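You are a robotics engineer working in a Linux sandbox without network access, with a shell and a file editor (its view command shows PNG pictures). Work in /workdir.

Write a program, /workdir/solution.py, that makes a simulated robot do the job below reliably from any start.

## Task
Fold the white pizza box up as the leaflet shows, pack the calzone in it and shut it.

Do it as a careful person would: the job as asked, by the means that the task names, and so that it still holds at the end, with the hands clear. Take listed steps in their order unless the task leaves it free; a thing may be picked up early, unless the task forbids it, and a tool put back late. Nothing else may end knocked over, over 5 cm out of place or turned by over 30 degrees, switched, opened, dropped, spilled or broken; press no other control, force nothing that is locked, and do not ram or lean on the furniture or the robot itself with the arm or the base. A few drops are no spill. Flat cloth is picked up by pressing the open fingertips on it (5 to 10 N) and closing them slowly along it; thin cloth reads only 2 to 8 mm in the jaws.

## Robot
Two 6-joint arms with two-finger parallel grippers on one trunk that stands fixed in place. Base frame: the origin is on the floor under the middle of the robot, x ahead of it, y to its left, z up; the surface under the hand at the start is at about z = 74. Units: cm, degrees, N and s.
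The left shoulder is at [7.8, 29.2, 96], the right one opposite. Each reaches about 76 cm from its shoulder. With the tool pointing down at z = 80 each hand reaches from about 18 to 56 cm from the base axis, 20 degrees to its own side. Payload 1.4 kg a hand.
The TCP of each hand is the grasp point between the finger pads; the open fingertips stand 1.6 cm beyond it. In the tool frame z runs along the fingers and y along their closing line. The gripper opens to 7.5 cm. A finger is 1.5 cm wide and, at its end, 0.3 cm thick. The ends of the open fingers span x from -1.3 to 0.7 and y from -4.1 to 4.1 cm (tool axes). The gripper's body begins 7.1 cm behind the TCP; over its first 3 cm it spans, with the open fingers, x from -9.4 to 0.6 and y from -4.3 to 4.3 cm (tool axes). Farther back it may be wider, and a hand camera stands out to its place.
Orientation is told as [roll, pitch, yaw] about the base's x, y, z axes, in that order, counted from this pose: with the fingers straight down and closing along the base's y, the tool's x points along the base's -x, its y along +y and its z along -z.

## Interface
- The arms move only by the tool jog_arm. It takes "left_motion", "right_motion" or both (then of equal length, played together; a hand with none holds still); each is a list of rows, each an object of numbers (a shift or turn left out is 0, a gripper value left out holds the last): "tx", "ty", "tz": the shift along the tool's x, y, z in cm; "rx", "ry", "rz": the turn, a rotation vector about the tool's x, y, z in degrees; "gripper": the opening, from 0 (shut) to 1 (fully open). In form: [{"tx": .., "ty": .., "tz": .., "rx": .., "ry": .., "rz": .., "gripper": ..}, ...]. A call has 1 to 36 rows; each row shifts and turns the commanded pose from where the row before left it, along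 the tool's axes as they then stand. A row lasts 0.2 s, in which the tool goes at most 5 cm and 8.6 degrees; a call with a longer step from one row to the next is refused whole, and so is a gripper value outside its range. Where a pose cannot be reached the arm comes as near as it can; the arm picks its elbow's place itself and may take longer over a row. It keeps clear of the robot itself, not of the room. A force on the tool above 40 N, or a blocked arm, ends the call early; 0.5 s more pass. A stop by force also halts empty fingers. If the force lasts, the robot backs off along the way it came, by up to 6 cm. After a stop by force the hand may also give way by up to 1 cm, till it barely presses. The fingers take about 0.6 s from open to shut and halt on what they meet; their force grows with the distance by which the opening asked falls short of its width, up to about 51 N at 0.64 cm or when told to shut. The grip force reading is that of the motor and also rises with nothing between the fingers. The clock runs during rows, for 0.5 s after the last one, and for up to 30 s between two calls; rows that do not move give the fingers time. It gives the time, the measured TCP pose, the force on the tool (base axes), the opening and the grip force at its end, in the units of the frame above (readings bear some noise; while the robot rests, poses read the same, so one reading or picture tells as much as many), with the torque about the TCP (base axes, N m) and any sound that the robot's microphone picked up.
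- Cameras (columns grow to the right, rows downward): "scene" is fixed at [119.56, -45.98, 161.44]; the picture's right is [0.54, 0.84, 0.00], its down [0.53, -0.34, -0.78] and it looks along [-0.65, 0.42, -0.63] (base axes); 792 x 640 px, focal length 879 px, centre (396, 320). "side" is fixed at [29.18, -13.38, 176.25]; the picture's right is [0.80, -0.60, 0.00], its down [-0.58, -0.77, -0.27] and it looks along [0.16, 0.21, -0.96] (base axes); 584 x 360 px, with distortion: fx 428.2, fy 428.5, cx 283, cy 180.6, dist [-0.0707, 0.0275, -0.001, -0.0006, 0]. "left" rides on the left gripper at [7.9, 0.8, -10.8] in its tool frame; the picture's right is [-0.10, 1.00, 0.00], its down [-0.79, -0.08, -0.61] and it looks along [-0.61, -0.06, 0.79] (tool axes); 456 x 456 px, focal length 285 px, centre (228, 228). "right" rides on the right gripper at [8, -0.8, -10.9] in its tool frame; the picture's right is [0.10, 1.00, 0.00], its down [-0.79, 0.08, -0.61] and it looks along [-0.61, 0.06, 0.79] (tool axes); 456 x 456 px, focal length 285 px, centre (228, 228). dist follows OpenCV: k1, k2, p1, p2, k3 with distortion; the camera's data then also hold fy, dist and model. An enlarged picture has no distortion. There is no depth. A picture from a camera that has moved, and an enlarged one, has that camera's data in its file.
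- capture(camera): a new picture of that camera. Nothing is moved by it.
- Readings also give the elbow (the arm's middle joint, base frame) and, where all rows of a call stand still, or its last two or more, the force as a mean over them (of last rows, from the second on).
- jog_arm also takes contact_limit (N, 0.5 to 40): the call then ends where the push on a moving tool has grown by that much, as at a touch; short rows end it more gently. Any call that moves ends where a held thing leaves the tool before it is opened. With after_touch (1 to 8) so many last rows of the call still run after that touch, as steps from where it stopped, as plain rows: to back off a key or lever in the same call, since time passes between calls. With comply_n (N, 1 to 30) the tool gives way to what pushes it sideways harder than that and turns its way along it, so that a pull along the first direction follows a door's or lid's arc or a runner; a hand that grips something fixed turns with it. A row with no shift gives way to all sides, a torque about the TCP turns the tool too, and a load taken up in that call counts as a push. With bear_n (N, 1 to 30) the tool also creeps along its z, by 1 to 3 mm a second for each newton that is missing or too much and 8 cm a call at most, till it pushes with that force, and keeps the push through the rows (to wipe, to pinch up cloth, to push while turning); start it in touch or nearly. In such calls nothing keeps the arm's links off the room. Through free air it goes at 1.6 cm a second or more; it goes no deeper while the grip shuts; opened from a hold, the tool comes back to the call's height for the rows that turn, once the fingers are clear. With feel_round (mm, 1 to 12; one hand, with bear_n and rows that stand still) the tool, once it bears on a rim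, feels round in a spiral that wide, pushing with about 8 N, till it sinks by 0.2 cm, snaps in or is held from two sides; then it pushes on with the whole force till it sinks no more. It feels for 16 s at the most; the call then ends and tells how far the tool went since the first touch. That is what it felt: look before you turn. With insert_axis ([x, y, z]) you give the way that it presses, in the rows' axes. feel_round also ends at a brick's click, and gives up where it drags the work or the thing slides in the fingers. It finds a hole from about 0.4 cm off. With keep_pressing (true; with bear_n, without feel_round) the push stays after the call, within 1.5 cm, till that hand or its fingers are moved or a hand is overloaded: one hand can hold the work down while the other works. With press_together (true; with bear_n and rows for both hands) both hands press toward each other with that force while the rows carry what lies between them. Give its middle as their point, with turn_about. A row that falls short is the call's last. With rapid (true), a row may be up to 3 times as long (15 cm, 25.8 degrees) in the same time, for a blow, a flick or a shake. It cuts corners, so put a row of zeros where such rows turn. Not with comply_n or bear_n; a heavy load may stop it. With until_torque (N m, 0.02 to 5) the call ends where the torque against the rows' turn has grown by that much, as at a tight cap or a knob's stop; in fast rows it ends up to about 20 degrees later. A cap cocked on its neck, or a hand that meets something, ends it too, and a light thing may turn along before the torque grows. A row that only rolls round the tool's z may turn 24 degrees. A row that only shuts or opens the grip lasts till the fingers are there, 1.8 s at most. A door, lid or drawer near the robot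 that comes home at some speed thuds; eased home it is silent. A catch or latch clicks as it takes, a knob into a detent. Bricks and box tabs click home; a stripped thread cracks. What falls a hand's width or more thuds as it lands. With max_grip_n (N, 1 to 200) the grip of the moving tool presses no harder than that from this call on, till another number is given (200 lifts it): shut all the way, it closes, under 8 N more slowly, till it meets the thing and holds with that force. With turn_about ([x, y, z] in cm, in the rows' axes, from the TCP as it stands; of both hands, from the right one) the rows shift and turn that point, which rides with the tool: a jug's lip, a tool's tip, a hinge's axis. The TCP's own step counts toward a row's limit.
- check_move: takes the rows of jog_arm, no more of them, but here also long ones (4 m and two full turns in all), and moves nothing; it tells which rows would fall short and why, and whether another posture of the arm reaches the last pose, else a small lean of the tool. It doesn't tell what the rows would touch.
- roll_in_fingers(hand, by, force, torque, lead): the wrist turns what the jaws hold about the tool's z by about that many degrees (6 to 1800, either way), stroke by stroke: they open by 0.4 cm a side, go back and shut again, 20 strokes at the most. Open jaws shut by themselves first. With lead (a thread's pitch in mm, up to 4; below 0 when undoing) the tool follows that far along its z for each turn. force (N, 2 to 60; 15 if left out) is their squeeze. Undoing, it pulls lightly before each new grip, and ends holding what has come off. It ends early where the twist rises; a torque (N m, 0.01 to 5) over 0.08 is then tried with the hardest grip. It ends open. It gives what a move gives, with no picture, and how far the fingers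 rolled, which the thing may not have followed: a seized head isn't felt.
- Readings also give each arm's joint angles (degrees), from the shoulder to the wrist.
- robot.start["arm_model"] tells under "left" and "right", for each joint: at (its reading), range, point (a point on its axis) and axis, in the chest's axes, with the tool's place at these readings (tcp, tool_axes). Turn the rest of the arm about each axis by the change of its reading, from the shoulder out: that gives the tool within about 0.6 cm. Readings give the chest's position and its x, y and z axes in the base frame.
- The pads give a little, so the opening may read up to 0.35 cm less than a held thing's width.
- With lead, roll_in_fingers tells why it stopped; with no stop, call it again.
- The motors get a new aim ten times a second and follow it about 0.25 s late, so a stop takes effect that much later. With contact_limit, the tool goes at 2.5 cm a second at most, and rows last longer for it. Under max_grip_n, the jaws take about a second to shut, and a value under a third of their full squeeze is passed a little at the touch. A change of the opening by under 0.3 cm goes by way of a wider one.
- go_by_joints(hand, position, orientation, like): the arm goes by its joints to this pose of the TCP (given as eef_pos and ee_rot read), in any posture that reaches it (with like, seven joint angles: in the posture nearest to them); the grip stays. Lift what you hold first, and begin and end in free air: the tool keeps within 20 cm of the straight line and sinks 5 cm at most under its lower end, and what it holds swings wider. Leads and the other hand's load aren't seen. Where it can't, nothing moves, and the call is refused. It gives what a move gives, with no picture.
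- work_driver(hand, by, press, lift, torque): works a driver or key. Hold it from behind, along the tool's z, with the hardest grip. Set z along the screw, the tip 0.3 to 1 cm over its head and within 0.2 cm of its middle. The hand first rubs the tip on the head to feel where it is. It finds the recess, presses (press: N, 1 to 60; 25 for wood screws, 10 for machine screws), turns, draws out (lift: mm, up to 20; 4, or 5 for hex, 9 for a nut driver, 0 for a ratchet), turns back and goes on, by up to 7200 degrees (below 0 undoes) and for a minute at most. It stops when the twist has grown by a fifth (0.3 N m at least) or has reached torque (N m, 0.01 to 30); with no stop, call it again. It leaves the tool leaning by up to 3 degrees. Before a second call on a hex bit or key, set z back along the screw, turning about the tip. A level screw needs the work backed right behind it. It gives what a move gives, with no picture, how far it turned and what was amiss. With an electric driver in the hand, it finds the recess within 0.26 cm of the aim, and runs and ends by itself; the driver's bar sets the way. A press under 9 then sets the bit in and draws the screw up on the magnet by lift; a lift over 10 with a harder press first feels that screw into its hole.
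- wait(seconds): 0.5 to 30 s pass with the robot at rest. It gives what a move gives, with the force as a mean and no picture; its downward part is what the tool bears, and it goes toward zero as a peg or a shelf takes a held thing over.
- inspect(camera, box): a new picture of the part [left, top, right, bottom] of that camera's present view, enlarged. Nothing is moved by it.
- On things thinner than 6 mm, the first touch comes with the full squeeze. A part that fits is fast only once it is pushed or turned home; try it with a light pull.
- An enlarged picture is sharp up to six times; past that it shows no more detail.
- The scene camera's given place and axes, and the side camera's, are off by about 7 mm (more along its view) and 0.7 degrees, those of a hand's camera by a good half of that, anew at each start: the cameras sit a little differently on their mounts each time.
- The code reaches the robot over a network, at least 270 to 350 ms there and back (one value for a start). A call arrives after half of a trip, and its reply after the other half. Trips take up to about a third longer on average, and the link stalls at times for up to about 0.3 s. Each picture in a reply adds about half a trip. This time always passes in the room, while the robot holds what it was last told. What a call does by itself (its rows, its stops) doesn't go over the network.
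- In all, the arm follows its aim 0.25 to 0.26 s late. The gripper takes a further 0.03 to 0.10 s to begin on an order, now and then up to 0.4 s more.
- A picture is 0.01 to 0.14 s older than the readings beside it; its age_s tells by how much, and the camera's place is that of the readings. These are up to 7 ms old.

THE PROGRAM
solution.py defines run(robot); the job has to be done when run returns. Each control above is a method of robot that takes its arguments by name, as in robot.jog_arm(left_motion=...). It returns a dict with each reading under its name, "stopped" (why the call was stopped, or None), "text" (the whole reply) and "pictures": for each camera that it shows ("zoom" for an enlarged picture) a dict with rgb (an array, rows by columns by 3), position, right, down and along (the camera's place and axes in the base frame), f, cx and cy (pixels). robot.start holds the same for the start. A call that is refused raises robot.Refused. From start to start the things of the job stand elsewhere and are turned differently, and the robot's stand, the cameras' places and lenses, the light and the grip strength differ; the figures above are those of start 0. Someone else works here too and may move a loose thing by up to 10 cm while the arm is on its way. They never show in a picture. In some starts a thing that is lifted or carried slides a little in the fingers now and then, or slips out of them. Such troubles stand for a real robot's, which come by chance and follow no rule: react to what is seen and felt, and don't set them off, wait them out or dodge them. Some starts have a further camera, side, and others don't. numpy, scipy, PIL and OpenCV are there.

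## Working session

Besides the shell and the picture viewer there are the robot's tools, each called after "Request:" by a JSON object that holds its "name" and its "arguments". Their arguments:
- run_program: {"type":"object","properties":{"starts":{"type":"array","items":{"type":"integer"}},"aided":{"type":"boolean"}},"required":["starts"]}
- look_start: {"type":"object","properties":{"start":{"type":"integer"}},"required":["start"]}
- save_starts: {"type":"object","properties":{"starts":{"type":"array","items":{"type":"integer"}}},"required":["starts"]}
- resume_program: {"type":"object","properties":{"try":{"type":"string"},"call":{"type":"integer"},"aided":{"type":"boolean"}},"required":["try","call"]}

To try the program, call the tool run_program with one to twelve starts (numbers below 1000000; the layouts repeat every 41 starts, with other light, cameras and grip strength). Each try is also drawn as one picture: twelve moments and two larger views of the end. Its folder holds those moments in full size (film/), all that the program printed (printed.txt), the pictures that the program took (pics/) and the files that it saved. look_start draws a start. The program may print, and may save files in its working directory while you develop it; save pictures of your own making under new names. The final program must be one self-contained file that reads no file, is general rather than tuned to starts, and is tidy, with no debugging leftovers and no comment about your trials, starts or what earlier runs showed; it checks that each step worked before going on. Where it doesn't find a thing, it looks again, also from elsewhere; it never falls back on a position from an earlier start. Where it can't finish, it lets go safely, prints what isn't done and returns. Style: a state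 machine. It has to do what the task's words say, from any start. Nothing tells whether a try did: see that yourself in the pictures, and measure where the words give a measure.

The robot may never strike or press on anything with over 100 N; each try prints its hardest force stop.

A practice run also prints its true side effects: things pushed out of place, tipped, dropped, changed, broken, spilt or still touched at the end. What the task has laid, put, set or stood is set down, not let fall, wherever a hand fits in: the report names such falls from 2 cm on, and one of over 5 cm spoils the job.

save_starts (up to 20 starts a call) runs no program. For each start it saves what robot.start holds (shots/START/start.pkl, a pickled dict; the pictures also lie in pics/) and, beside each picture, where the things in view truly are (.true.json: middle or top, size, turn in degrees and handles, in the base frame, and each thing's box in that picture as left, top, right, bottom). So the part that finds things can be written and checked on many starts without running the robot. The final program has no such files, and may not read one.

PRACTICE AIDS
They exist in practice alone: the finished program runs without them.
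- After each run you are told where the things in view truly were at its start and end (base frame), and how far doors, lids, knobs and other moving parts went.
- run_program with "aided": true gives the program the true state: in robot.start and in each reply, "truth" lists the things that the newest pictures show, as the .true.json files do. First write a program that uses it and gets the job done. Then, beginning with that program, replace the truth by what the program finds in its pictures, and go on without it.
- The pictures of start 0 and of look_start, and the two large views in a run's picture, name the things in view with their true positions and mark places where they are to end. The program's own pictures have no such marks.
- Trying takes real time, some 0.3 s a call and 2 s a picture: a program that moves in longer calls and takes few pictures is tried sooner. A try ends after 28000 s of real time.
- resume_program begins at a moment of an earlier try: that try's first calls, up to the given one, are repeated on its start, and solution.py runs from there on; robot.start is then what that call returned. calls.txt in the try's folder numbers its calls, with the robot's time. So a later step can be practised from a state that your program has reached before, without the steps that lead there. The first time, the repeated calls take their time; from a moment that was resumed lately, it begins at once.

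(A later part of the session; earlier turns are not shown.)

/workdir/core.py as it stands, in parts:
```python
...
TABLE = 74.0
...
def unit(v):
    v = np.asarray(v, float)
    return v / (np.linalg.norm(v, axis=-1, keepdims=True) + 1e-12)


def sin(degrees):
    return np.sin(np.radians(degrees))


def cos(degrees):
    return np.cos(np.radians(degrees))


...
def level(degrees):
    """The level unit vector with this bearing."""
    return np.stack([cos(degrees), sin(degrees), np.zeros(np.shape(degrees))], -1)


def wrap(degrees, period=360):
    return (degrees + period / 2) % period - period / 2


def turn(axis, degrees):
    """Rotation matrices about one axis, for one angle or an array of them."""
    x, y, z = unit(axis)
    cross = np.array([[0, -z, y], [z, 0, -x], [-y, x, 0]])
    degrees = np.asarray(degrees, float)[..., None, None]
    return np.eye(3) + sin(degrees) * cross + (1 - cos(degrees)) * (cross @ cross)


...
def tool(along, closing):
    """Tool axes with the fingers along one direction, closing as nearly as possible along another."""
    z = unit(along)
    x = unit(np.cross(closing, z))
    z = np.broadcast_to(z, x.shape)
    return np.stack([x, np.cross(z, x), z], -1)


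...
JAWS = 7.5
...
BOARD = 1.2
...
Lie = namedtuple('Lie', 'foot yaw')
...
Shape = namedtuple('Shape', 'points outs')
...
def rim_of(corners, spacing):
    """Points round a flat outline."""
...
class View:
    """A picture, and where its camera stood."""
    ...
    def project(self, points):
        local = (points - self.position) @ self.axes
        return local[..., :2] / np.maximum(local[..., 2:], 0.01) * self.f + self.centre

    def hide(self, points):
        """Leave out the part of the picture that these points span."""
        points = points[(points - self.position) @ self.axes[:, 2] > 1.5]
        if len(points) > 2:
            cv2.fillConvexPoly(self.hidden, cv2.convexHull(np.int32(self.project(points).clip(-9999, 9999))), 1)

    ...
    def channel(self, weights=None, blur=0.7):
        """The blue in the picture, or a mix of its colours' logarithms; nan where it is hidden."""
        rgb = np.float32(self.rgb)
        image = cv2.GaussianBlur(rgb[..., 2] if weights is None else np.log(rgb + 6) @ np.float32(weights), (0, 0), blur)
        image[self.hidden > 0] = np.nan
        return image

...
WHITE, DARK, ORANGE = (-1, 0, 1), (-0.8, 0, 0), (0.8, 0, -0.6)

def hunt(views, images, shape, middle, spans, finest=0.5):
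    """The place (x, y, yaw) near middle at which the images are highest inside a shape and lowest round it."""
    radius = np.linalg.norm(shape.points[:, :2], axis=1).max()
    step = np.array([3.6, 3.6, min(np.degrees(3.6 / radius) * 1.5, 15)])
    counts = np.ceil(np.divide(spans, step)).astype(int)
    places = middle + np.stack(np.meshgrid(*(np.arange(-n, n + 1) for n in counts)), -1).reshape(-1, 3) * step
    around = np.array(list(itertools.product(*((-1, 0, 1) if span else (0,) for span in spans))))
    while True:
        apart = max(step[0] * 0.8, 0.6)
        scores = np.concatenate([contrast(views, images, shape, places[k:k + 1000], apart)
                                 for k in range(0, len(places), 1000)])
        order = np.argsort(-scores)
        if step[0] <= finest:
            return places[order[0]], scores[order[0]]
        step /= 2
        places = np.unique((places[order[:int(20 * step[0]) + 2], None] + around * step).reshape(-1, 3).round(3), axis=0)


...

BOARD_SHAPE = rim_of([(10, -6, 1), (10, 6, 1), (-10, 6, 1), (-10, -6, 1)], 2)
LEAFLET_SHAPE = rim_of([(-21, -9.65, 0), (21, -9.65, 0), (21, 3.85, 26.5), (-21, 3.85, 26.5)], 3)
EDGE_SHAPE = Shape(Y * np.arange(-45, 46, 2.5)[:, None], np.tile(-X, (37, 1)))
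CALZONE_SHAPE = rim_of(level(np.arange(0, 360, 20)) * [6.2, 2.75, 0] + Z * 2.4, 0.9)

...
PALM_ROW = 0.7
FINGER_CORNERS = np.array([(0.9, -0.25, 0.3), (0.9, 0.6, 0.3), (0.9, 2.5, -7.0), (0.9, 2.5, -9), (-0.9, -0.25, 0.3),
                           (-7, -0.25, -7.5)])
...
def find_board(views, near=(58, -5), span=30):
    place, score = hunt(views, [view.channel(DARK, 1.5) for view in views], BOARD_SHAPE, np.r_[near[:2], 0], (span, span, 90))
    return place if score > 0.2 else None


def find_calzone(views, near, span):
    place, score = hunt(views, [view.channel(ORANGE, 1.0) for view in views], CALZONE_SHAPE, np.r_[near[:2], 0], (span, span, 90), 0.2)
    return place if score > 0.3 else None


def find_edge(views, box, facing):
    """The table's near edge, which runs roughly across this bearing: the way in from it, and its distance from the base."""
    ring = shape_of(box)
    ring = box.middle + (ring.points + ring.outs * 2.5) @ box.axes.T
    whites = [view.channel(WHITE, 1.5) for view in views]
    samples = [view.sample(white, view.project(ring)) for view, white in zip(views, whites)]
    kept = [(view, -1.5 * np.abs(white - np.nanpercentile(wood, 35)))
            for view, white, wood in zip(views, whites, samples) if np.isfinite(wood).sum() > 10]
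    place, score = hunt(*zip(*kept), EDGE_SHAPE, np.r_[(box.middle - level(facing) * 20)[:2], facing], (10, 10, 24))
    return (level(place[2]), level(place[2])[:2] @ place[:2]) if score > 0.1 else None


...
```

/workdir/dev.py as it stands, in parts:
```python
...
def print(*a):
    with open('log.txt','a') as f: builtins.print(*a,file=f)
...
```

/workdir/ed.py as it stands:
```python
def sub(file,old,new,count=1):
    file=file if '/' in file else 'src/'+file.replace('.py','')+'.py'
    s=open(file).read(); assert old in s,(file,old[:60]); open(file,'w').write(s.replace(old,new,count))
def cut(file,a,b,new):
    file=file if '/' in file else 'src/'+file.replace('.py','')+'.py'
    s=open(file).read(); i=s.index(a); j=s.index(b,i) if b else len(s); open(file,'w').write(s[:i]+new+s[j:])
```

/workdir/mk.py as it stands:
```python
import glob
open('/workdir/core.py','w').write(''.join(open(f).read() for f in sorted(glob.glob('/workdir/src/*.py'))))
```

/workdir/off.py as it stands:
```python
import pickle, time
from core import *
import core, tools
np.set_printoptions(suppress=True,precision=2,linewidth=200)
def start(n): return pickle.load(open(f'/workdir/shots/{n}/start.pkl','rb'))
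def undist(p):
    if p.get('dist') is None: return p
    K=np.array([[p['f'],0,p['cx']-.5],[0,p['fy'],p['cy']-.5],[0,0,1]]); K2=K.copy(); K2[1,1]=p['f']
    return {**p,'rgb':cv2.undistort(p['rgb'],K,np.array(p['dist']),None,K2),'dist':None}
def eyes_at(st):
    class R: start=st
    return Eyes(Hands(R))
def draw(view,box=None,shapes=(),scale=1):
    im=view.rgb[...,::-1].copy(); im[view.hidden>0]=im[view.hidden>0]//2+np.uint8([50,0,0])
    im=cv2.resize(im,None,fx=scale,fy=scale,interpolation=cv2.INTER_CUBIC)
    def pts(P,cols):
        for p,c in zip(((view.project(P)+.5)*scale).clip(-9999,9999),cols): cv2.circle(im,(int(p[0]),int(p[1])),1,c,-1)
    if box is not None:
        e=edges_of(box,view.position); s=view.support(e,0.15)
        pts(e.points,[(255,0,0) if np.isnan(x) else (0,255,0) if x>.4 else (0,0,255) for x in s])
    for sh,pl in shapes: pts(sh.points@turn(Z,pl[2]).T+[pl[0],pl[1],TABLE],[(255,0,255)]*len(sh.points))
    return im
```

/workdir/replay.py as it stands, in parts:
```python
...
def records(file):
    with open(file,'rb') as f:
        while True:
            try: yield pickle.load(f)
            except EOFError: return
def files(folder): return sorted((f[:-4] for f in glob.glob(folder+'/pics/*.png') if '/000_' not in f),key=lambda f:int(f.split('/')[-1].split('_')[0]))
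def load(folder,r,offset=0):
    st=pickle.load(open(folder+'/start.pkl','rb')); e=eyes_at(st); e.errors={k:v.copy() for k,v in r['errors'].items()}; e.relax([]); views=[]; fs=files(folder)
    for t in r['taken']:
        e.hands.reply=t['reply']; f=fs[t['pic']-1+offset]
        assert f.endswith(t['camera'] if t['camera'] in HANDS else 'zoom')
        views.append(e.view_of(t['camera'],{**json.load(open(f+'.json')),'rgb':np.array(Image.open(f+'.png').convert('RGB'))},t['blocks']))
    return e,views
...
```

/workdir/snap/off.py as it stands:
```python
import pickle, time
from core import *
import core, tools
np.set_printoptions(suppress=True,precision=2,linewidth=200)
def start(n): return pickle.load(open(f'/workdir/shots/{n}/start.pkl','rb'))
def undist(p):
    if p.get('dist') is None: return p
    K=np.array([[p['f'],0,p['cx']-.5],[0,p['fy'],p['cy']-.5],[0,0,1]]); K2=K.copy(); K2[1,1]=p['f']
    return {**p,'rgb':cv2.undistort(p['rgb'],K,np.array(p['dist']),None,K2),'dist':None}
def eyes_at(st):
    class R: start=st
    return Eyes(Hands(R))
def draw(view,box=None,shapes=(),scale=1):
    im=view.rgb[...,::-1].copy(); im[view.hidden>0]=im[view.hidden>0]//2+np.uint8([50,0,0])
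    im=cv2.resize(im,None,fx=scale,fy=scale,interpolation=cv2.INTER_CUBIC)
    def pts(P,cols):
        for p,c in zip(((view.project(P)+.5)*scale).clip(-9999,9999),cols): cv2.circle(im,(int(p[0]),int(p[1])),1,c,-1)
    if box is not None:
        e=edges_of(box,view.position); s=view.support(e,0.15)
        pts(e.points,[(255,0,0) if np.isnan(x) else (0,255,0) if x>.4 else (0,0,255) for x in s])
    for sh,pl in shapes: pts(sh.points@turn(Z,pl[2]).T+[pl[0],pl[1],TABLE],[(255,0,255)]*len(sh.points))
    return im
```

View /tmp/a.png

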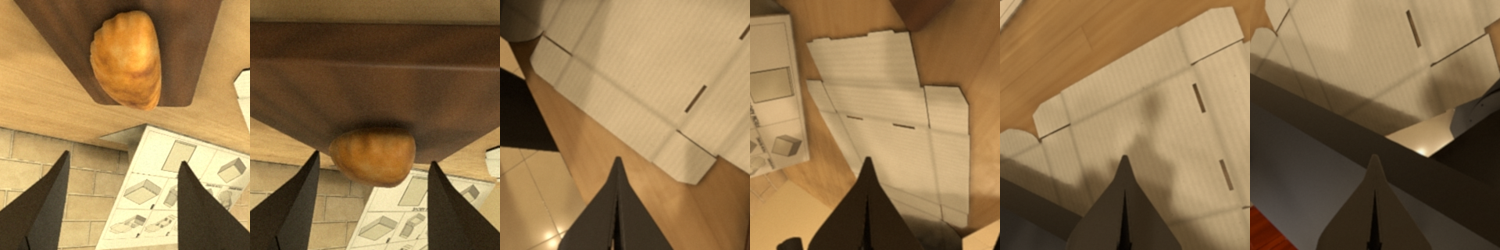

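```bash
cd /workdir; python3 - <<'E'
from ed import *
sub('i_eyes','''def find_edge(''','''def fit_calzone(view, calzone):
    """The calzone as one close picture shows it, whose camera may be higher or lower than it is taken to be."""
    axes = turn(Z, calzone.yaw)
    eye = ((view.position - calzone.foot) @ axes - Z * CALZONE_WAIST) / CALZONE_RADII
    near = 1 / (eye @ eye)
    ring = eye * near + np.sqrt(1 - near) * level(np.arange(0, 360, 12)) @ tool(eye, Y + Z).T
    points, image = ring * CALZONE_RADII + Z * CALZONE_WAIST, view.channel(ORANGE, 1.0)
    points[:, 2] = np.maximum(points[:, 2], 0.1)
    fits = []
    for rise in np.arange(-1.8, 1.9, 0.3):
        shape = Shape(points + Z * (calzone.foot[2] + rise - TABLE), unit(ring / CALZONE_RADII))
        place, score = hunt([view], [image], shape, np.r_[calzone.foot[:2], calzone.yaw], (2, 2, 0), 0.15, 0.25)
        fits.append((score - 0.01 * rise ** 2, Lie(np.r_[place[:2], calzone.foot[2] + rise], place[2])))
    score, calzone = max(fits, key=lambda fit: fit[0])
    return calzone if score > 0.3 else None


def find_edge(''')
sub('h_see','def hunt(views, images, shape, middle, spans, finest=0.5):','def hunt(views, images, shape, middle, spans, finest=0.5, closest=0.6):')
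sub('h_see','max(step[0] * 0.8, 0.6)','max(step[0] * 0.8, closest)')
sub('h_see','CALZONE_SHAPE = rim_of(level(np.arange(0, 360, 20)) * [6.2, 2.75, 0] + Z * 2.4, 0.9)','''CALZONE_RADII, CALZONE_WAIST = np.array([6.2, 2.7, 1.8]), 1.2
CALZONE_SHAPE = rim_of(level(np.arange(0, 360, 20)) * CALZONE_RADII + Z * 2.4, 0.9)''')
E
python3 mk.py; cat > t7.py <<'E'
from replay import *
ims=[]
for n in (135,145,128,124,125,123,136,147):
    folder=f'runs/086_start{n}'; st=pickle.load(open(folder+'/start.pkl','rb')); e=eyes_at(st); fs=files(folder)
    rs=[r for r in records(folder+'/views.pkl') if r['kind']=='calzone']; r=rs[2]; fixed=rs[1]
    k=r['taken'][0]['pic']-1; right=[f for f in fs[k:] if f.endswith('right')][:2]; out=f'{n}'
    T=r['true']; 
    for f in right:
        p={**json.load(open(f+'.json')),'rgb':np.array(Image.open(f+'.png').convert('RGB'))}; v=View('right',p)
        off,mount=e.mounts['right']; A=v.axes@mount.T; tip=v.position-A@off
        v.hidden[int(456*PALM_ROW):]=1
        for side in (1,-1): v.hide(tip+((FINGER_CORNERS+Y*JAWS/2)*[1,side,1])@A.T)
        if f is right[0]: d=tip-(lambda: None)() if 0 else None
        # model-frame tip for this picture
        guess=Lie(np.r_[tip[:2]+(unit(Z-A[:,2])*(-7.5 if f is right[0] else 0))[:2]-A[:2,2]*.8, tip[2]-(unit(Z-A[:,2])[2]*7.5 if f is right[0] else 0)-1.0],T['yaw'])
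        c=fit_calzone(v,guess)
        if c is None: out+=' | None'; continue
        out+=f" | foot{c.foot.round(1)} d{(c.foot-guess.foot).round(1)} tip-foot{((tip-c.foot)@turn(Z,T['yaw'])).round(1)}"
        im=p['rgb'].copy(); S=np.array([[cos(a)*cos(b),sin(a)*cos(b),sin(b)] for a in range(0,360,10) for b in range(-40,91,10)])*CALZONE_RADII+Z*CALZONE_WAIST
        cv2.polylines(im,[cv2.convexHull(np.int32(v.project(c.foot+S@turn(Z,c.yaw).T)))],True,(0,255,0)); ims.append(cv2.resize(im[:280,88:368],(200,200)))
    print(out)
while len(ims)<16: ims.append(ims[0]*0)
Image.fromarray(np.vstack([np.hstack(ims[0::2]),np.hstack(ims[1::2])])).save('/tmp/a.png')
E
python3 t7.py
```

```text
135 | foot[59.6 -4.9 75.7] d[-0.3  0.4 -0.3] tip-foot[ 3.  -0.2  8.1] | foot[60.2 -3.7 75.2] d[ 0.1  2.1 -0.3] tip-foot[1.5 0.1 1.3]
145 | foot[ 61.1 -18.9  74.2] d[-0.6 -0.3 -1.5] tip-foot[1.3 0.1 9.6] | foot[ 63.3 -16.4  73.2] d[ 1.2  1.8 -1.8] tip-foot[1.6 0.7 2.8]
128 | foot[ 67.  -18.4  75.7] d[-0.1 -0.8 -1.2] tip-foot[-1.8  0.7  9.2] | foot[ 67.  -18.4  75.6] d[-0.7  0.3 -1.5] tip-foot[ 1.1 -0.6  2.5]
124 | foot[70.7 -7.2 74.8] d[ 2.9 -1.3 -1.8] tip-foot[ 5.7 -0.5  9.6] | foot[70.4 -7.5 75. ] d[ 3.3 -0.8 -1.2] tip-foot[ 2.7 -0.2  2.2]
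125 | foot[ 70.4 -15.6  75. ] d[ 1.2 -3.2 -1.8] tip-foot[-5.5 -0.   9.5] | foot[ 71.1 -15.1  75.2] d[ 2.4 -1.6 -1.8] tip-foot[-2.2 -0.4  2.8]
123 | None | None
136 | None
147 | foot[ 68.  -21.   75.5] d[-0.1 -0.3 -0.3] tip-foot[2.7 0.3 8.1] | foot[ 69.1 -20.7  75.6] d[ 1.2  0.6 -0.3] tip-foot[-0.1  1.1  1.3]
```

View /tmp/a.png

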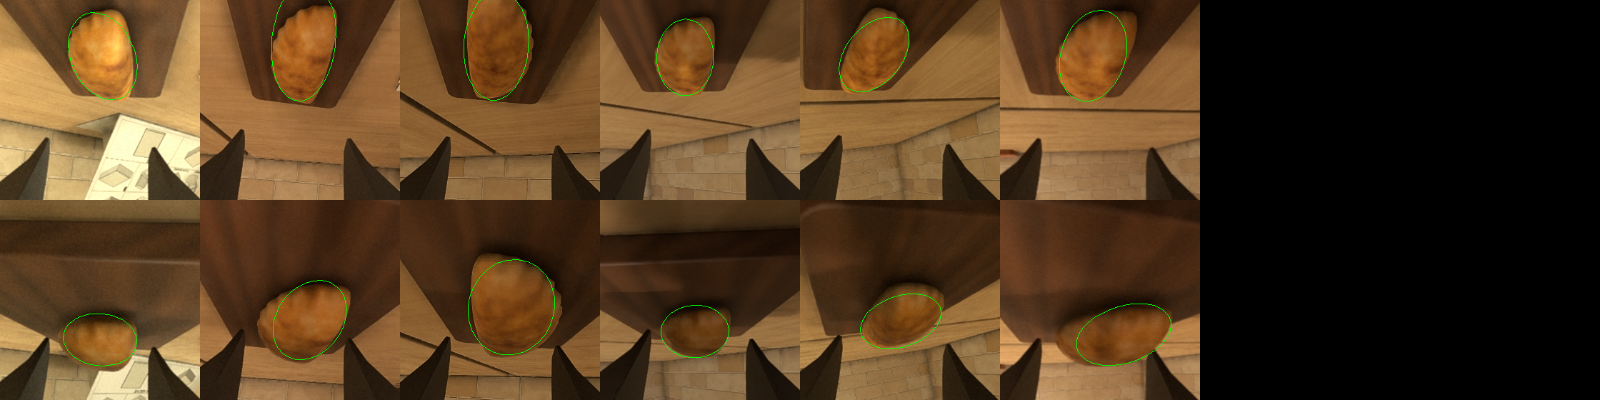

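```bash
cd /workdir; python3 - <<'E'
from ed import *
cut('i_eyes','def fit_calzone(','def find_edge(','''def board_rise(view, board):
    """By how much the board seems higher than it is in a close picture, as an arm that reaches far errs in height."""
    image, rises = view.channel(DARK, 1.0), np.arange(-2.7, 2.8, 0.3)
    scores = np.array([hunt([view], [image], BOARD_SHAPE._replace(points=BOARD_SHAPE.points + Z * rise), board,
                            (5, 5, 6), 0.12, 0.15)[1] for rise in rises])
    weights = np.exp((scores - scores.max()) / 0.015 - (rises / 1.5) ** 2 / 2)
    return rises @ weights / weights.sum() * (scores.max() > 0.15)


''')
sub('h_see','''CALZONE_RADII, CALZONE_WAIST = np.array([6.2, 2.7, 1.8]), 1.2
CALZONE_SHAPE = rim_of(level(np.arange(0, 360, 20)) * CALZONE_RADII + Z * 2.4, 0.9)''','CALZONE_SHAPE = rim_of(level(np.arange(0, 360, 20)) * [6.2, 2.75, 0] + Z * 2.4, 0.9)')
sub('h_see',"rim_of([(10, -6, 1), (10, 6, 1), (-10, 6, 1), (-10, -6, 1)], 2)","rim_of(np.array([(10, -6, 0), (10, 6, 0), (-10, 6, 0), (-10, -6, 0)]) + Z * BOARD, 1.5)")
E
python3 mk.py; cat > t7.py <<'E'
from replay import *
ims=[]
for n in (135,145,128,124,125,123,136,147):
  folder=f'runs/086_start{n}'; rs=[r for r in records(folder+'/views.pkl') if r['kind']=='calzone']; bd=[r for r in records(folder+'/state.pkl')][-1]['board']
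  out=f'{n}'
  for r in (rs[2],rs[5]):
    e,(v,)=load(folder,r); t=time.process_time(); rise=board_rise(v,bd); T=r['true']
    c0=find_calzone([v],r['near'],3); v.position=v.position-Z*rise; c=find_calzone([v],r['near'],4); b=find_board([v],bd,5)
    A=turn(Z,T['yaw'])[:2,:2]
    out+=f" | rise{rise:.1f} old{((c0[:2]-T['centre'][:2])@A).round(1)} new{((c[:2]-T['centre'][:2])@A).round(1)} {wrap(c[2]-T['yaw'],180):.0f} rel{((c[:2]-b[:2])@A).round(1)} {time.process_time()-t:.1f}s"
    im=v.rgb.copy()
    for S,pl in ((BOARD_SHAPE,b),(CALZONE_SHAPE,c)):
        for p in v.project(S.points@turn(Z,pl[2]).T+np.r_[pl[:2],TABLE]): cv2.circle(im,tuple(np.int32(p.clip(-999,999)).tolist()),2,(0,255,0),-1)
    ims.append(cv2.resize(im[:300,78:378],(200,200)))
  print(out)
Image.fromarray(np.vstack([np.hstack(ims[0::2]),np.hstack(ims[1::2])])).save('/tmp/a.png')
E
python3 t7.py
```

```text
135 | rise-0.6 old[ 0.4 -0.3] new[-0.4 -0.1] -9 rel[0.7 0.2] 0.2s | rise-0.6 old[ 0.7 -0.2] new[-0.2 -0.1] -8 rel[ 0.8 -0.1] 0.2s
145 | rise-0.9 old[-0.8 -1. ] new[-1.5 -1.2] 0 rel[-0.1 -0.6] 0.2s | rise-0.7 old[-0.9 -1.1] new[-1.5 -1.2] -2 rel[ 0.1 -0.2] 0.2s
128 | rise-1.2 old[-1.8 -0.8] new[ 0.3 -0.8] -5 rel[ 1.4 -0.6] 0.2s | rise-1.2 old[-2.4 -0.7] new[-1.2 -0.8] 3 rel[ 0.3 -0.5] 0.2s
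124 | rise-0.6 old[ 1. -0.] new[ 0.3 -0. ] -6 rel[0.4 0.2] 0.2s | rise-0.6 old[0.7 0.1] new[0.1 0. ] -7 rel[ 0.3 -0.5] 0.2s
125 | rise-1.4 old[-2.7 -0.2] new[0.7 1.1] -2 rel[1.7 0.6] 0.2s | rise-1.4 old[-2.6 -0.3] new[0.2 0.7] 2 rel[-4.8  0.4] 0.2s
123 | rise-0.3 old[0.1 0.5] new[1.4 0.8] -0 rel[2.3 0.4] 0.2s | rise-1.2 old[-1.9 -0. ] new[-2.1  0. ] 1 rel[ 0.2 -0.7] 0.2s
136 | rise-0.3 old[ 0.7 -0.1] new[ 0.4 -0. ] -7 rel[ 0.1 -0.3] 0.2s | rise-0.3 old[ 1.  -0.2] new[ 0.5 -0.1] -8 rel[ 0.  -1.4] 0.2s
147 | rise-0.8 old[ 1.6 -0.2] new[ 1.3 -0.3] -5 rel[ 0.6 -0.3] 0.2s | rise-0.7 old[ 1.7 -0.6] new[-0.5 -0.5] 17 rel[-1.7 -0.6] 0.2s
```

View /tmp/a.png

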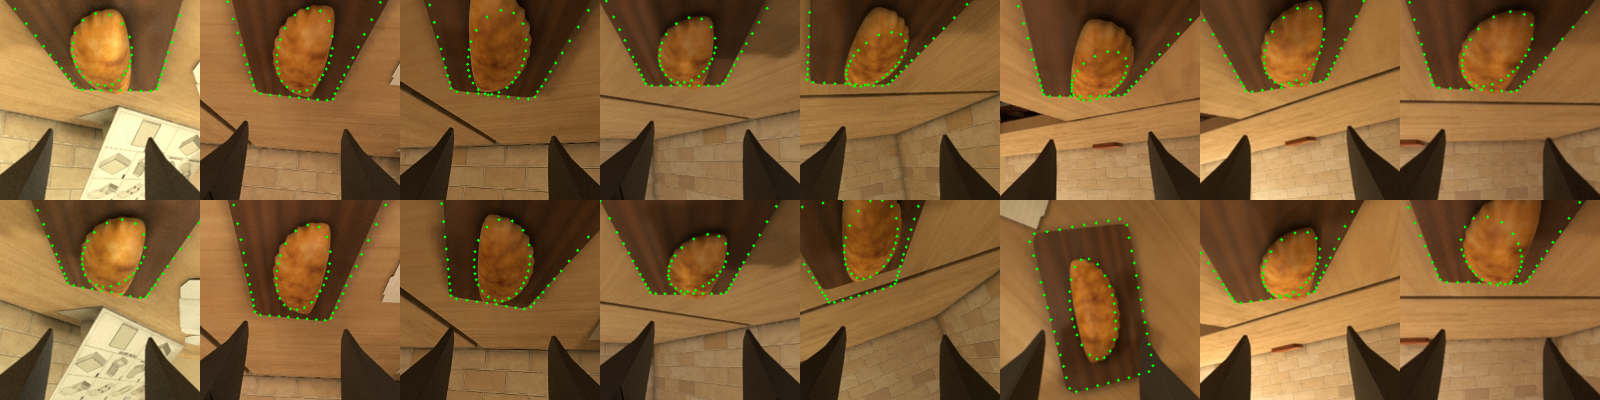

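```bash
cd /workdir; ls; wc -l src/*; cat src/k_job.py
```

```text
__pycache__
a1.py
a2.py
a3.py
cm.pkl
cmap.py
cmap0.txt
cmap1.txt
cmap_hoist.npy
cmap_iw.npy
cmap_lbe.npy
cmap_lfP.npy
cmap_lfS.npy
cmap_lfe.npy
cmap_lsP.npy
cmap_lsS.npy
cmap_lwP.npy
cmap_lwS.npy
cmap_raise.npy
cmap_rbe.npy
cmap_rfe.npy
cmap_roll.npy
cmap_rsP.npy
cmap_rsS.npy
cmap_rwP.npy
cmap_rwS.npy
cmap_shut.npy
core.py
cshow.py
dev.py
e1.py
e2.py
ed.py
fit22.pkl
fn.sh
kin.py
lay.py
layouts.pkl
lg
lib.py
mk.py
mock.py
mockA.txt
mockB.txt
mz.py
o.py
o1.txt
o2.py
o2.txt
off.py
old
p1.py
p2.py
pics
replay.py
runs
s36.py
shots
snap
solution.py
src
start0
t1.py
t2.py
t3.py
t4.py
t5.py
t6.py
t7.py
t8.py
tools.py
v
vis.py
whatif.py
why.py
    81 src/a_base.py
   161 src/b_arm.py
   134 src/c_box.py
   133 src/d_hands.py
   232 src/e_plan.py
   212 src/f_work.py
   294 src/g_folds.py
   233 src/h_see.py
   311 src/i_eyes.py
   245 src/j_work.py
   350 src/k_job.py
  2386 total


# ---------------------------------------------------------------- the job

EARS = [f'{side} {end} ear' for end in ENDS for side in SIDES]
WINGS = [f'{side} lid wing' for side in SIDES]
SIDE_WALLS = [f'{side} side' for side in SIDES]
RAISED = {'front wall': 51, 'wall top': 3, 'inner wall': 27}
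SPRUNG = {'front wall': 52, 'wall top': 36, 'inner wall': 76}
SHUT = {'back wall': 88, 'lid': 93, 'lid flap': 86, **dict.fromkeys(WINGS, 90)}
CREASED = 18
SOFT_GRIP = 5
# What each state is to bring about, and how often it may be entered.
STATES = {
    'survey': ('finding the blank, the leaflet and the board', 3),
    'calibrate': ('measuring the arms against the blank', 3),
    'crease_front': ('creasing the inner wall', 9),
    'raise_sides': ('raising the side walls', 20),
    'fold_ears': ('folding the ears in', 16),
    'square_sides': ('setting the side walls upright', 8),
    'raise_front': ('raising the front wall', 8),
    'roll_front': ('rolling the inner wall in and latching it', 9),
    'fold_flap': ('folding the flap of the lid', 10),
    'fold_wings': ('folding the wings of the lid', 22),
    'raise_lid': ('raising the back wall and the lid', 7),
    'pack': ('packing the calzone', 9),
    'shut_lid': ('shutting the lid', 7),
    'finish': ('clearing the hands', 3),
    'recover': ('getting clear and finding the box again', 25)}


class Job(Worker):
    """The state machine. Each state takes one step, looks at the outcome and names the state that follows."""

    def __init__(self, robot):
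        super().__init__(robot)
        self.views, self.strokes, self.interrupted = [], Counter(), 'survey'

    def run(self, state='survey'):
        visits = Counter()
        while state:
            visits[state] += 1
            if visits[state] > STATES[state][1]:
                return self.give_up(self.interrupted if state == 'recover' else state)
            try:
                following = getattr(self, state)()
            except (Trouble, self.hands.robot.Refused) as trouble:
                print(f'Trouble while {STATES[state][0]}: {trouble}')
                self.interrupted = self.interrupted if state == 'recover' else state
                self.whim += 0.7
                following = 'recover'
            if 'recover' not in (state, following):
                self.whim = 0.0
            state = following
        print('The box is folded, the calzone is in it and the lid is shut.')

    def give_up(self, state):
        with suppress(Trouble, self.hands.robot.Refused):
            self.let_go()
        left = list(STATES)[list(STATES).index(state):-2] or [state]
        print('Not done: ' + '; '.join(STATES[name][0] for name in left) + '.')

    def recover(self):
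        self.let_go()
        if self.edge:
            self.look(self.box)
        return self.interrupted

    def survey(self):
        """Find the blank and what stands round it, from more lookouts if the first are not enough."""
        views = []
        for k, posture in enumerate(LOOKOUTS):
            views += self.lookout(posture)
            if k in (0, 3):
                views += [self.eyes.take(camera) for camera in self.eyes.fixed]
            self.box = self.eyes.find_blank(views) if k else None
            if self.box and self.find_things(views):
                self.views = views
                return 'calibrate'
        raise Trouble('they are not all to be seen')

    def find_things(self, views):
        views = [view.without(map(self.box.outline, NAMES)) for view in views]
        self.leaflet, self.board = find_leaflet(views), find_board(views)
        return self.leaflet is not None and self.board is not None

    def calibrate(self):
        """Each hand looks at the blank from many sides, which tells how its arm and its camera err."""
        views, targets = self.views, self.box.at(np.array([0, -9, 9, 0, 0]), np.array([0, 0, 0, -12, 18]))
        points = edges_of(self.box, self.box.middle + Z * 99).points
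        for hand in HANDS:
            plans = [plan for plan in self.outlooks(hand, targets, (24, 32), 300) if self.in_sight(plan, points).sum() > 70]
            for plan in tour(plans, self.hands.joints(hand), 8):
                with suppress(Trouble):
                    self.approach(plan)
                    views.append(self.eyes.take(hand, self.screens))
                    self.box = self.eyes.align(views, views[-1:], self.box)
                    for each in HANDS:
                        self.hands.settle(each)
        views = [view for view in views if self.eyes.shows(view, self.box)]
        if min(sum(view.camera == hand for view in views) for hand in HANDS) < 4 or not self.find_things(views):
            return 'survey'
        self.box = self.eyes.align(views, [], self.box)
        self.edge = find_edge([view.without(map(self.box.outline, NAMES), self.things) for view in views], self.box, self.leaflet[2] + 90)
        self.views = []
        return 'crease_front' if self.edge else 'survey'

    def crease_front(self):
        """The inner wall's edge is bent up now, while a hand still has room to pinch it."""
        if sum(self.box.angles[name] for name in FRONT) > CREASED:
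            return 'raise_sides'
        self.break_crease('inner wall')
        return 'crease_front'

    def wanting(self, names, angle, ease):
        """Those of these creases that are not folded far enough; each stroke on one lowers the demand."""
        return [name for name in names if self.box.angles[name] < angle - ease * min(self.strokes[name], 3)]

    def raise_sides(self):
        for name in self.wanting(SIDE_WALLS, 86, 4)[:1]:
            if self.box.angles[name] < CREASED:
                self.break_crease(name)
            else:
                self.sweep(partial(side_sweep, name=name, top=158 + 4 * min(self.strokes[name], 2)), name, 25, 89)
                self.strokes[name] += 1
            return 'raise_sides'
        return 'fold_ears'

    def fold_ears(self):
        names, hands = self.wanting(EARS, 88, 3), self.hands
        if not names:
            return 'square_sides'
        name = min(names, key=lambda name: self.choose(ear_sweep(self.box, name))[0])
        hand, path, _ = self.begin(partial(ear_sweep, name=name))
        self.come_down(hand, path)
        hands.move(hand, path[2:4], 1.0)
        hands.track({hand: path[4:-2]}, 4)
        hands.wait(15)
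        hands.move(hand, path[-2:], 1.5)
        hands.settle(hand)
        self.strokes[name] += 1
        self.look(self.box.folded({name: 92}), [PANELS[name].parent, name])
        return 'fold_ears'

    def square_sides(self):
        """A side wall that leans out holds its ear too high for the inner wall to roll over it."""
        for name in SIDE_WALLS:
            if self.box.angles[name] < 84 - 6 * self.strokes['upright', name]:
                hand, path, _ = self.begin(partial(uprighting, name=name))
                self.hold_wall(hand, path)
                self.strokes['upright', name] += 1
                self.look(self.box.folded({name: 87}), [name])
                return 'square_sides'
        return 'raise_front'

    def raise_front(self):
        hands = self.hands
        if self.box.angles['front wall'] > 35:
            return 'roll_front'
        hand, path, _ = self.begin(front_raise, lambda box: front_roll(box.folded(RAISED)))
        self.come_down(hand, path)
        hands.move(hand, path[2:5], 1.0)
        hands.track({hand: path[5:]})
        hands.wait(10)
        end = path[-1]._replace(force=NO_FORCE)
        hands.move(hand, [end._replace(tip=end.tip + Z * up - self.box.v * out) for up, out in ((1.5, 1), (3, 4), (3, 8))], 1.5)
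        hands.settle(hand)
        self.look(self.box.folded(RAISED), ['front wall'])
        return 'raise_front'

    def roll_front(self):
        """Roll the inner wall in, squeeze the double wall flat, and press on its top until the tabs click home."""
        hands = self.hands
        if self.box.latched:
            return 'fold_flap'
        hand, path, _ = self.begin(front_roll)
        wall, clicks = path[-1], hands.clicks
        self.come_down(hand, path)
        hands.move(hand, path[2:4], 1.0)
        hands.track({hand: path[4:6]}, 6)
        hands.track({hand: path[6:-2]}, 8, free=self.box.v, max_grip_n=25)
        for lean, down in ((0, 20), (-10, 22), (-18, 25), (0, 28)):
            if hands.opening(hand) > 3.2 or hands.clicks >= clicks + 2:
                break
            grip = wall._replace(axes=turn(self.box.u, lean) @ wall.axes, force=NO_FORCE)
            hands.move(hand, [shut_jaws(grip, hands.opening(hand) + 0.4)] * 4 * bool(lean) + [grip] * 7, max_grip_n=FULL_GRIP)
            if hands.opening(hand) < 1.25:
                pressing = wall._replace(force=-Z * down, spot=HEEL)
                hands.move(hand, [pressing] * 6, max_grip_n=4)
                hands.move(hand, [shut_jaws(pressing, 1.3)] * 6)
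        loose = wall._replace(gap=hands.opening(hand) + 2, force=NO_FORCE, tip=wall.tip + Z)
        hands.move(hand, [loose] * 4 + [loose._replace(tip=wall.tip + Z * HOVER)], max_grip_n=FULL_GRIP)
        hands.settle(hand)
        if hands.clicks >= clicks + 2:
            self.look(self.box.folded(LATCHED))
        else:
            self.look(self.box.folded(LATCHED if hands.clicks > clicks else SPRUNG), ['front wall'])
        return 'roll_front' if self.box.latched else 'square_sides'

    def flap_wanting(self):
        return self.wanting(['lid flap'], 54, 3)

    def fold_flap(self):
        """The flap is folded only part of the way, as its spring is what holds the lid shut."""
        if self.box.angles['lid flap'] < CREASED:
            self.break_crease('lid flap')
        elif self.flap_wanting():
            self.sweep(partial(lid_sweep, name='lid flap', top=113 + 5 * min(self.strokes['lid flap'], 3)), 'lid flap', 3, 62)
            self.strokes['lid flap'] += 1
        else:
            return 'fold_wings'
        return 'fold_flap'

    def fold_wings(self):
        names = self.wanting(WINGS, 86, 2)
        if not names:
            return 'fold_flap' if self.flap_wanting() else 'raise_lid'
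        name = max(names, key=self.box.angles.get)
        if self.box.angles[name] < CREASED:
            self.break_crease(name)
        else:
            self.sweep(partial(lid_sweep, name=name, top=150 + 6 * min(self.strokes[name], 2)), name, 10 + 10 * min(self.strokes[name], 2), 89)
            self.strokes[name] += 1
        return 'fold_wings'

    def raise_lid(self):
        hands = self.hands
        if self.box.slope > 8:
            return 'pack'
        hand, path, _ = self.begin(hoist)
        hands.move(hand, path[1:2], 2)
        hands.move(hand, path[2:3] * 5, max_grip_n=12)
        hands.move(hand, [pose._replace(force=Z * 2) for pose in path[3:-2]], 1.5)
        hands.wait(8)
        hands.move(hand, path[-4:-6:-1], 1.5)
        loose = shut_jaws(path[-5], 2.5)
        hands.move(hand, [loose] * 4 + [loose._replace(tip=loose.tip + Z * 8)], max_grip_n=FULL_GRIP)
        hands.settle(hand)
        self.look(self.box.folded({'back wall': 14, 'lid': -2.5}), ['back wall'])
        return 'raise_lid'

    def see_calzone(self, views, near, span):
        """Where the calzone lies, on the board, on the table or in the box; None if these views do not show it."""
        place = find_calzone(views, near, span)
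        if place is None:
            return None
        foot = np.r_[place[:2], TABLE]
        in_box = np.abs((foot - self.box.middle) @ self.box.axes).max() < 8
        return Lie(foot + Z * (CARD if in_box else BOARD * (block_gap(foot, board_blocks(self.board)[:1]) < 0)), place[2])

    def locate_calzone(self):
        """Find the calzone with the fixed cameras or from the lookouts, then from close above."""
        views = [self.eyes.take(camera) for camera in (*self.eyes.fixed, *HANDS)]
        calzone = self.see_calzone(views, (self.board + self.box.middle) / 2, 32)
        if calzone is None:
            for hand in HANDS:
                self.travel(hand, mirrored(LOOKOUTS[2], hand), JAWS)
            views = [self.eyes.take(camera) for camera in (*self.eyes.fixed, *HANDS)]
            calzone = self.see_calzone(views, (self.board + self.box.middle) / 2, 32)
        if calzone is None:
            raise Trouble('the calzone is not to be seen')
        board = find_board(views, self.board, 14)
        self.board = self.board if board is None else board
        return self.see_calzone(views, calzone.foot, 2) or calzone

    def pack_plans(self, calzone, box):
        """The cost of packing the calzone in a box, and the best plans to pick it up and to put it down."""
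        best = (np.inf, None, None)
        for arm in self.arms.values():
            for pick in feasible(arm, pick_ways(calzone), leaflet_blocks(self.leaflet), box.blocks(), most=6):
                for put in feasible(arm, put_ways(box, pick.path[2], calzone), leaflet_blocks(self.leaflet), box.blocks(), most=1):
                    best = min(best, (pick.cost / 3 + put.cost, pick, put), key=lambda plans: plans[0])
        return best

    def pack(self):
        hands = self.hands
        calzone = self.locate_calzone()
        if np.abs((calzone.foot - self.box.middle) @ self.box.axes).max() < 4.5:
            self.contents = [Block(calzone.foot + Z * 1.5, turn(Z, calzone.yaw), np.array([6.2, 2.8, 1.5]))]
            return 'shut_lid'
        self.arrange(lambda box, _: self.pack_plans(calzone, box)[0])
        _, pick, put = self.pack_plans(calzone, self.box)
        if pick is None:
            raise Trouble('no arm reaches both the calzone and the box')
        hand = pick.hand
        self.make_way(pick)
        self.make_way(put)
        self.approach(pick)
        seen = self.see_calzone([self.eyes.take(hand)], calzone.foot, 3)
        if seen is None or np.linalg.norm(seen.foot - calzone.foot) > 2.5 or abs(wrap(seen.yaw - calzone.yaw, 180)) > 20:
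            return 'pack'
        calzone = Lie(seen.foot, calzone.yaw + wrap(seen.yaw - calzone.yaw, 180))
        path = nearest_path(pick_ways(calzone), pick.path[1], 0)
        self.come_down(hand, path)
        hands.track({hand: path[2:3]}, 4)
        hands.move(hand, [shut_jaws(hands.goal[hand])] * 9, max_grip_n=SOFT_GRIP)
        hands.move(hand, [shut_jaws(path[3])], 1.5, max_grip_n=SOFT_GRIP)
        if hands.opening(hand) > 2:
            self.travel(hand, put.q[0], 0, SOFT_GRIP)
        if hands.opening(hand) > 2:
            path = nearest_path(put_ways(self.box, path[2], calzone), put.path[1], 0)
            hands.move(hand, [shut_jaws(pose) for pose in path[1:3]], 1.5, max_grip_n=SOFT_GRIP)
            hands.move(hand, path[3:4] * 4 + path[4:], 2)
        hands.settle(hand)
        return 'pack'

    def shut_lid(self):
        """One hand brings the lid over from behind while the other tucks its flap in behind the front wall."""
        hands = self.hands
        if self.box.slope > 172:
            return 'finish'
        hand, path, tuck = self.begin(shut)
        tuck, other = tuck[4:], OTHER[hand]
        self.come_down(hand, path)
        hands.move(hand, path[2:4], 1.0)
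        hands.track({hand: path[4:-len(tuck)]}, 3)
        for k, (pushing, tucking) in enumerate(zip(path[-len(tuck):], tuck)):
            if k < 8:
                hands.track({hand: [pushing], other: [tucking]}, 3)
            else:
                hands.play({hand: [pushing] * 2, other: [tucking] * 2}, 1.5)
        self.pin = None
        for each in HANDS:
            hands.settle(each)
        hands.wait(10)
        self.contents = []
        self.look(self.box.folded(SHUT), ['back wall'])
        return 'shut_lid'

    def finish(self):
        for hand in HANDS:
            self.travel(hand, mirrored(PARKING[1], hand), 0)
        self.look(self.box, ['back wall'])
        return None if self.box.slope > 172 else 'shut_lid'


def tour(plans, start, count):
    """Some of the plans, with postures as unlike as can be, in an order that keeps the ways between them short."""
    postures, chosen = np.array([start] + [plan.q[0] for plan in plans]), [0]
    apart = np.linalg.norm((postures[:, None] - postures) * [1.5, 1.5, 1.5, 1, 1, 0.5], axis=-1)
    for _ in range(min(count, len(plans))):
        chosen.append(apart[chosen].min(0).argmax())
    order = [chosen.pop(0)]
    while chosen:
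        order.append(chosen.pop(apart[order[-1], chosen].argmin()))
    return [plans[k - 1] for k in order[1:]]


def run(robot):
    Job(robot).run()
```

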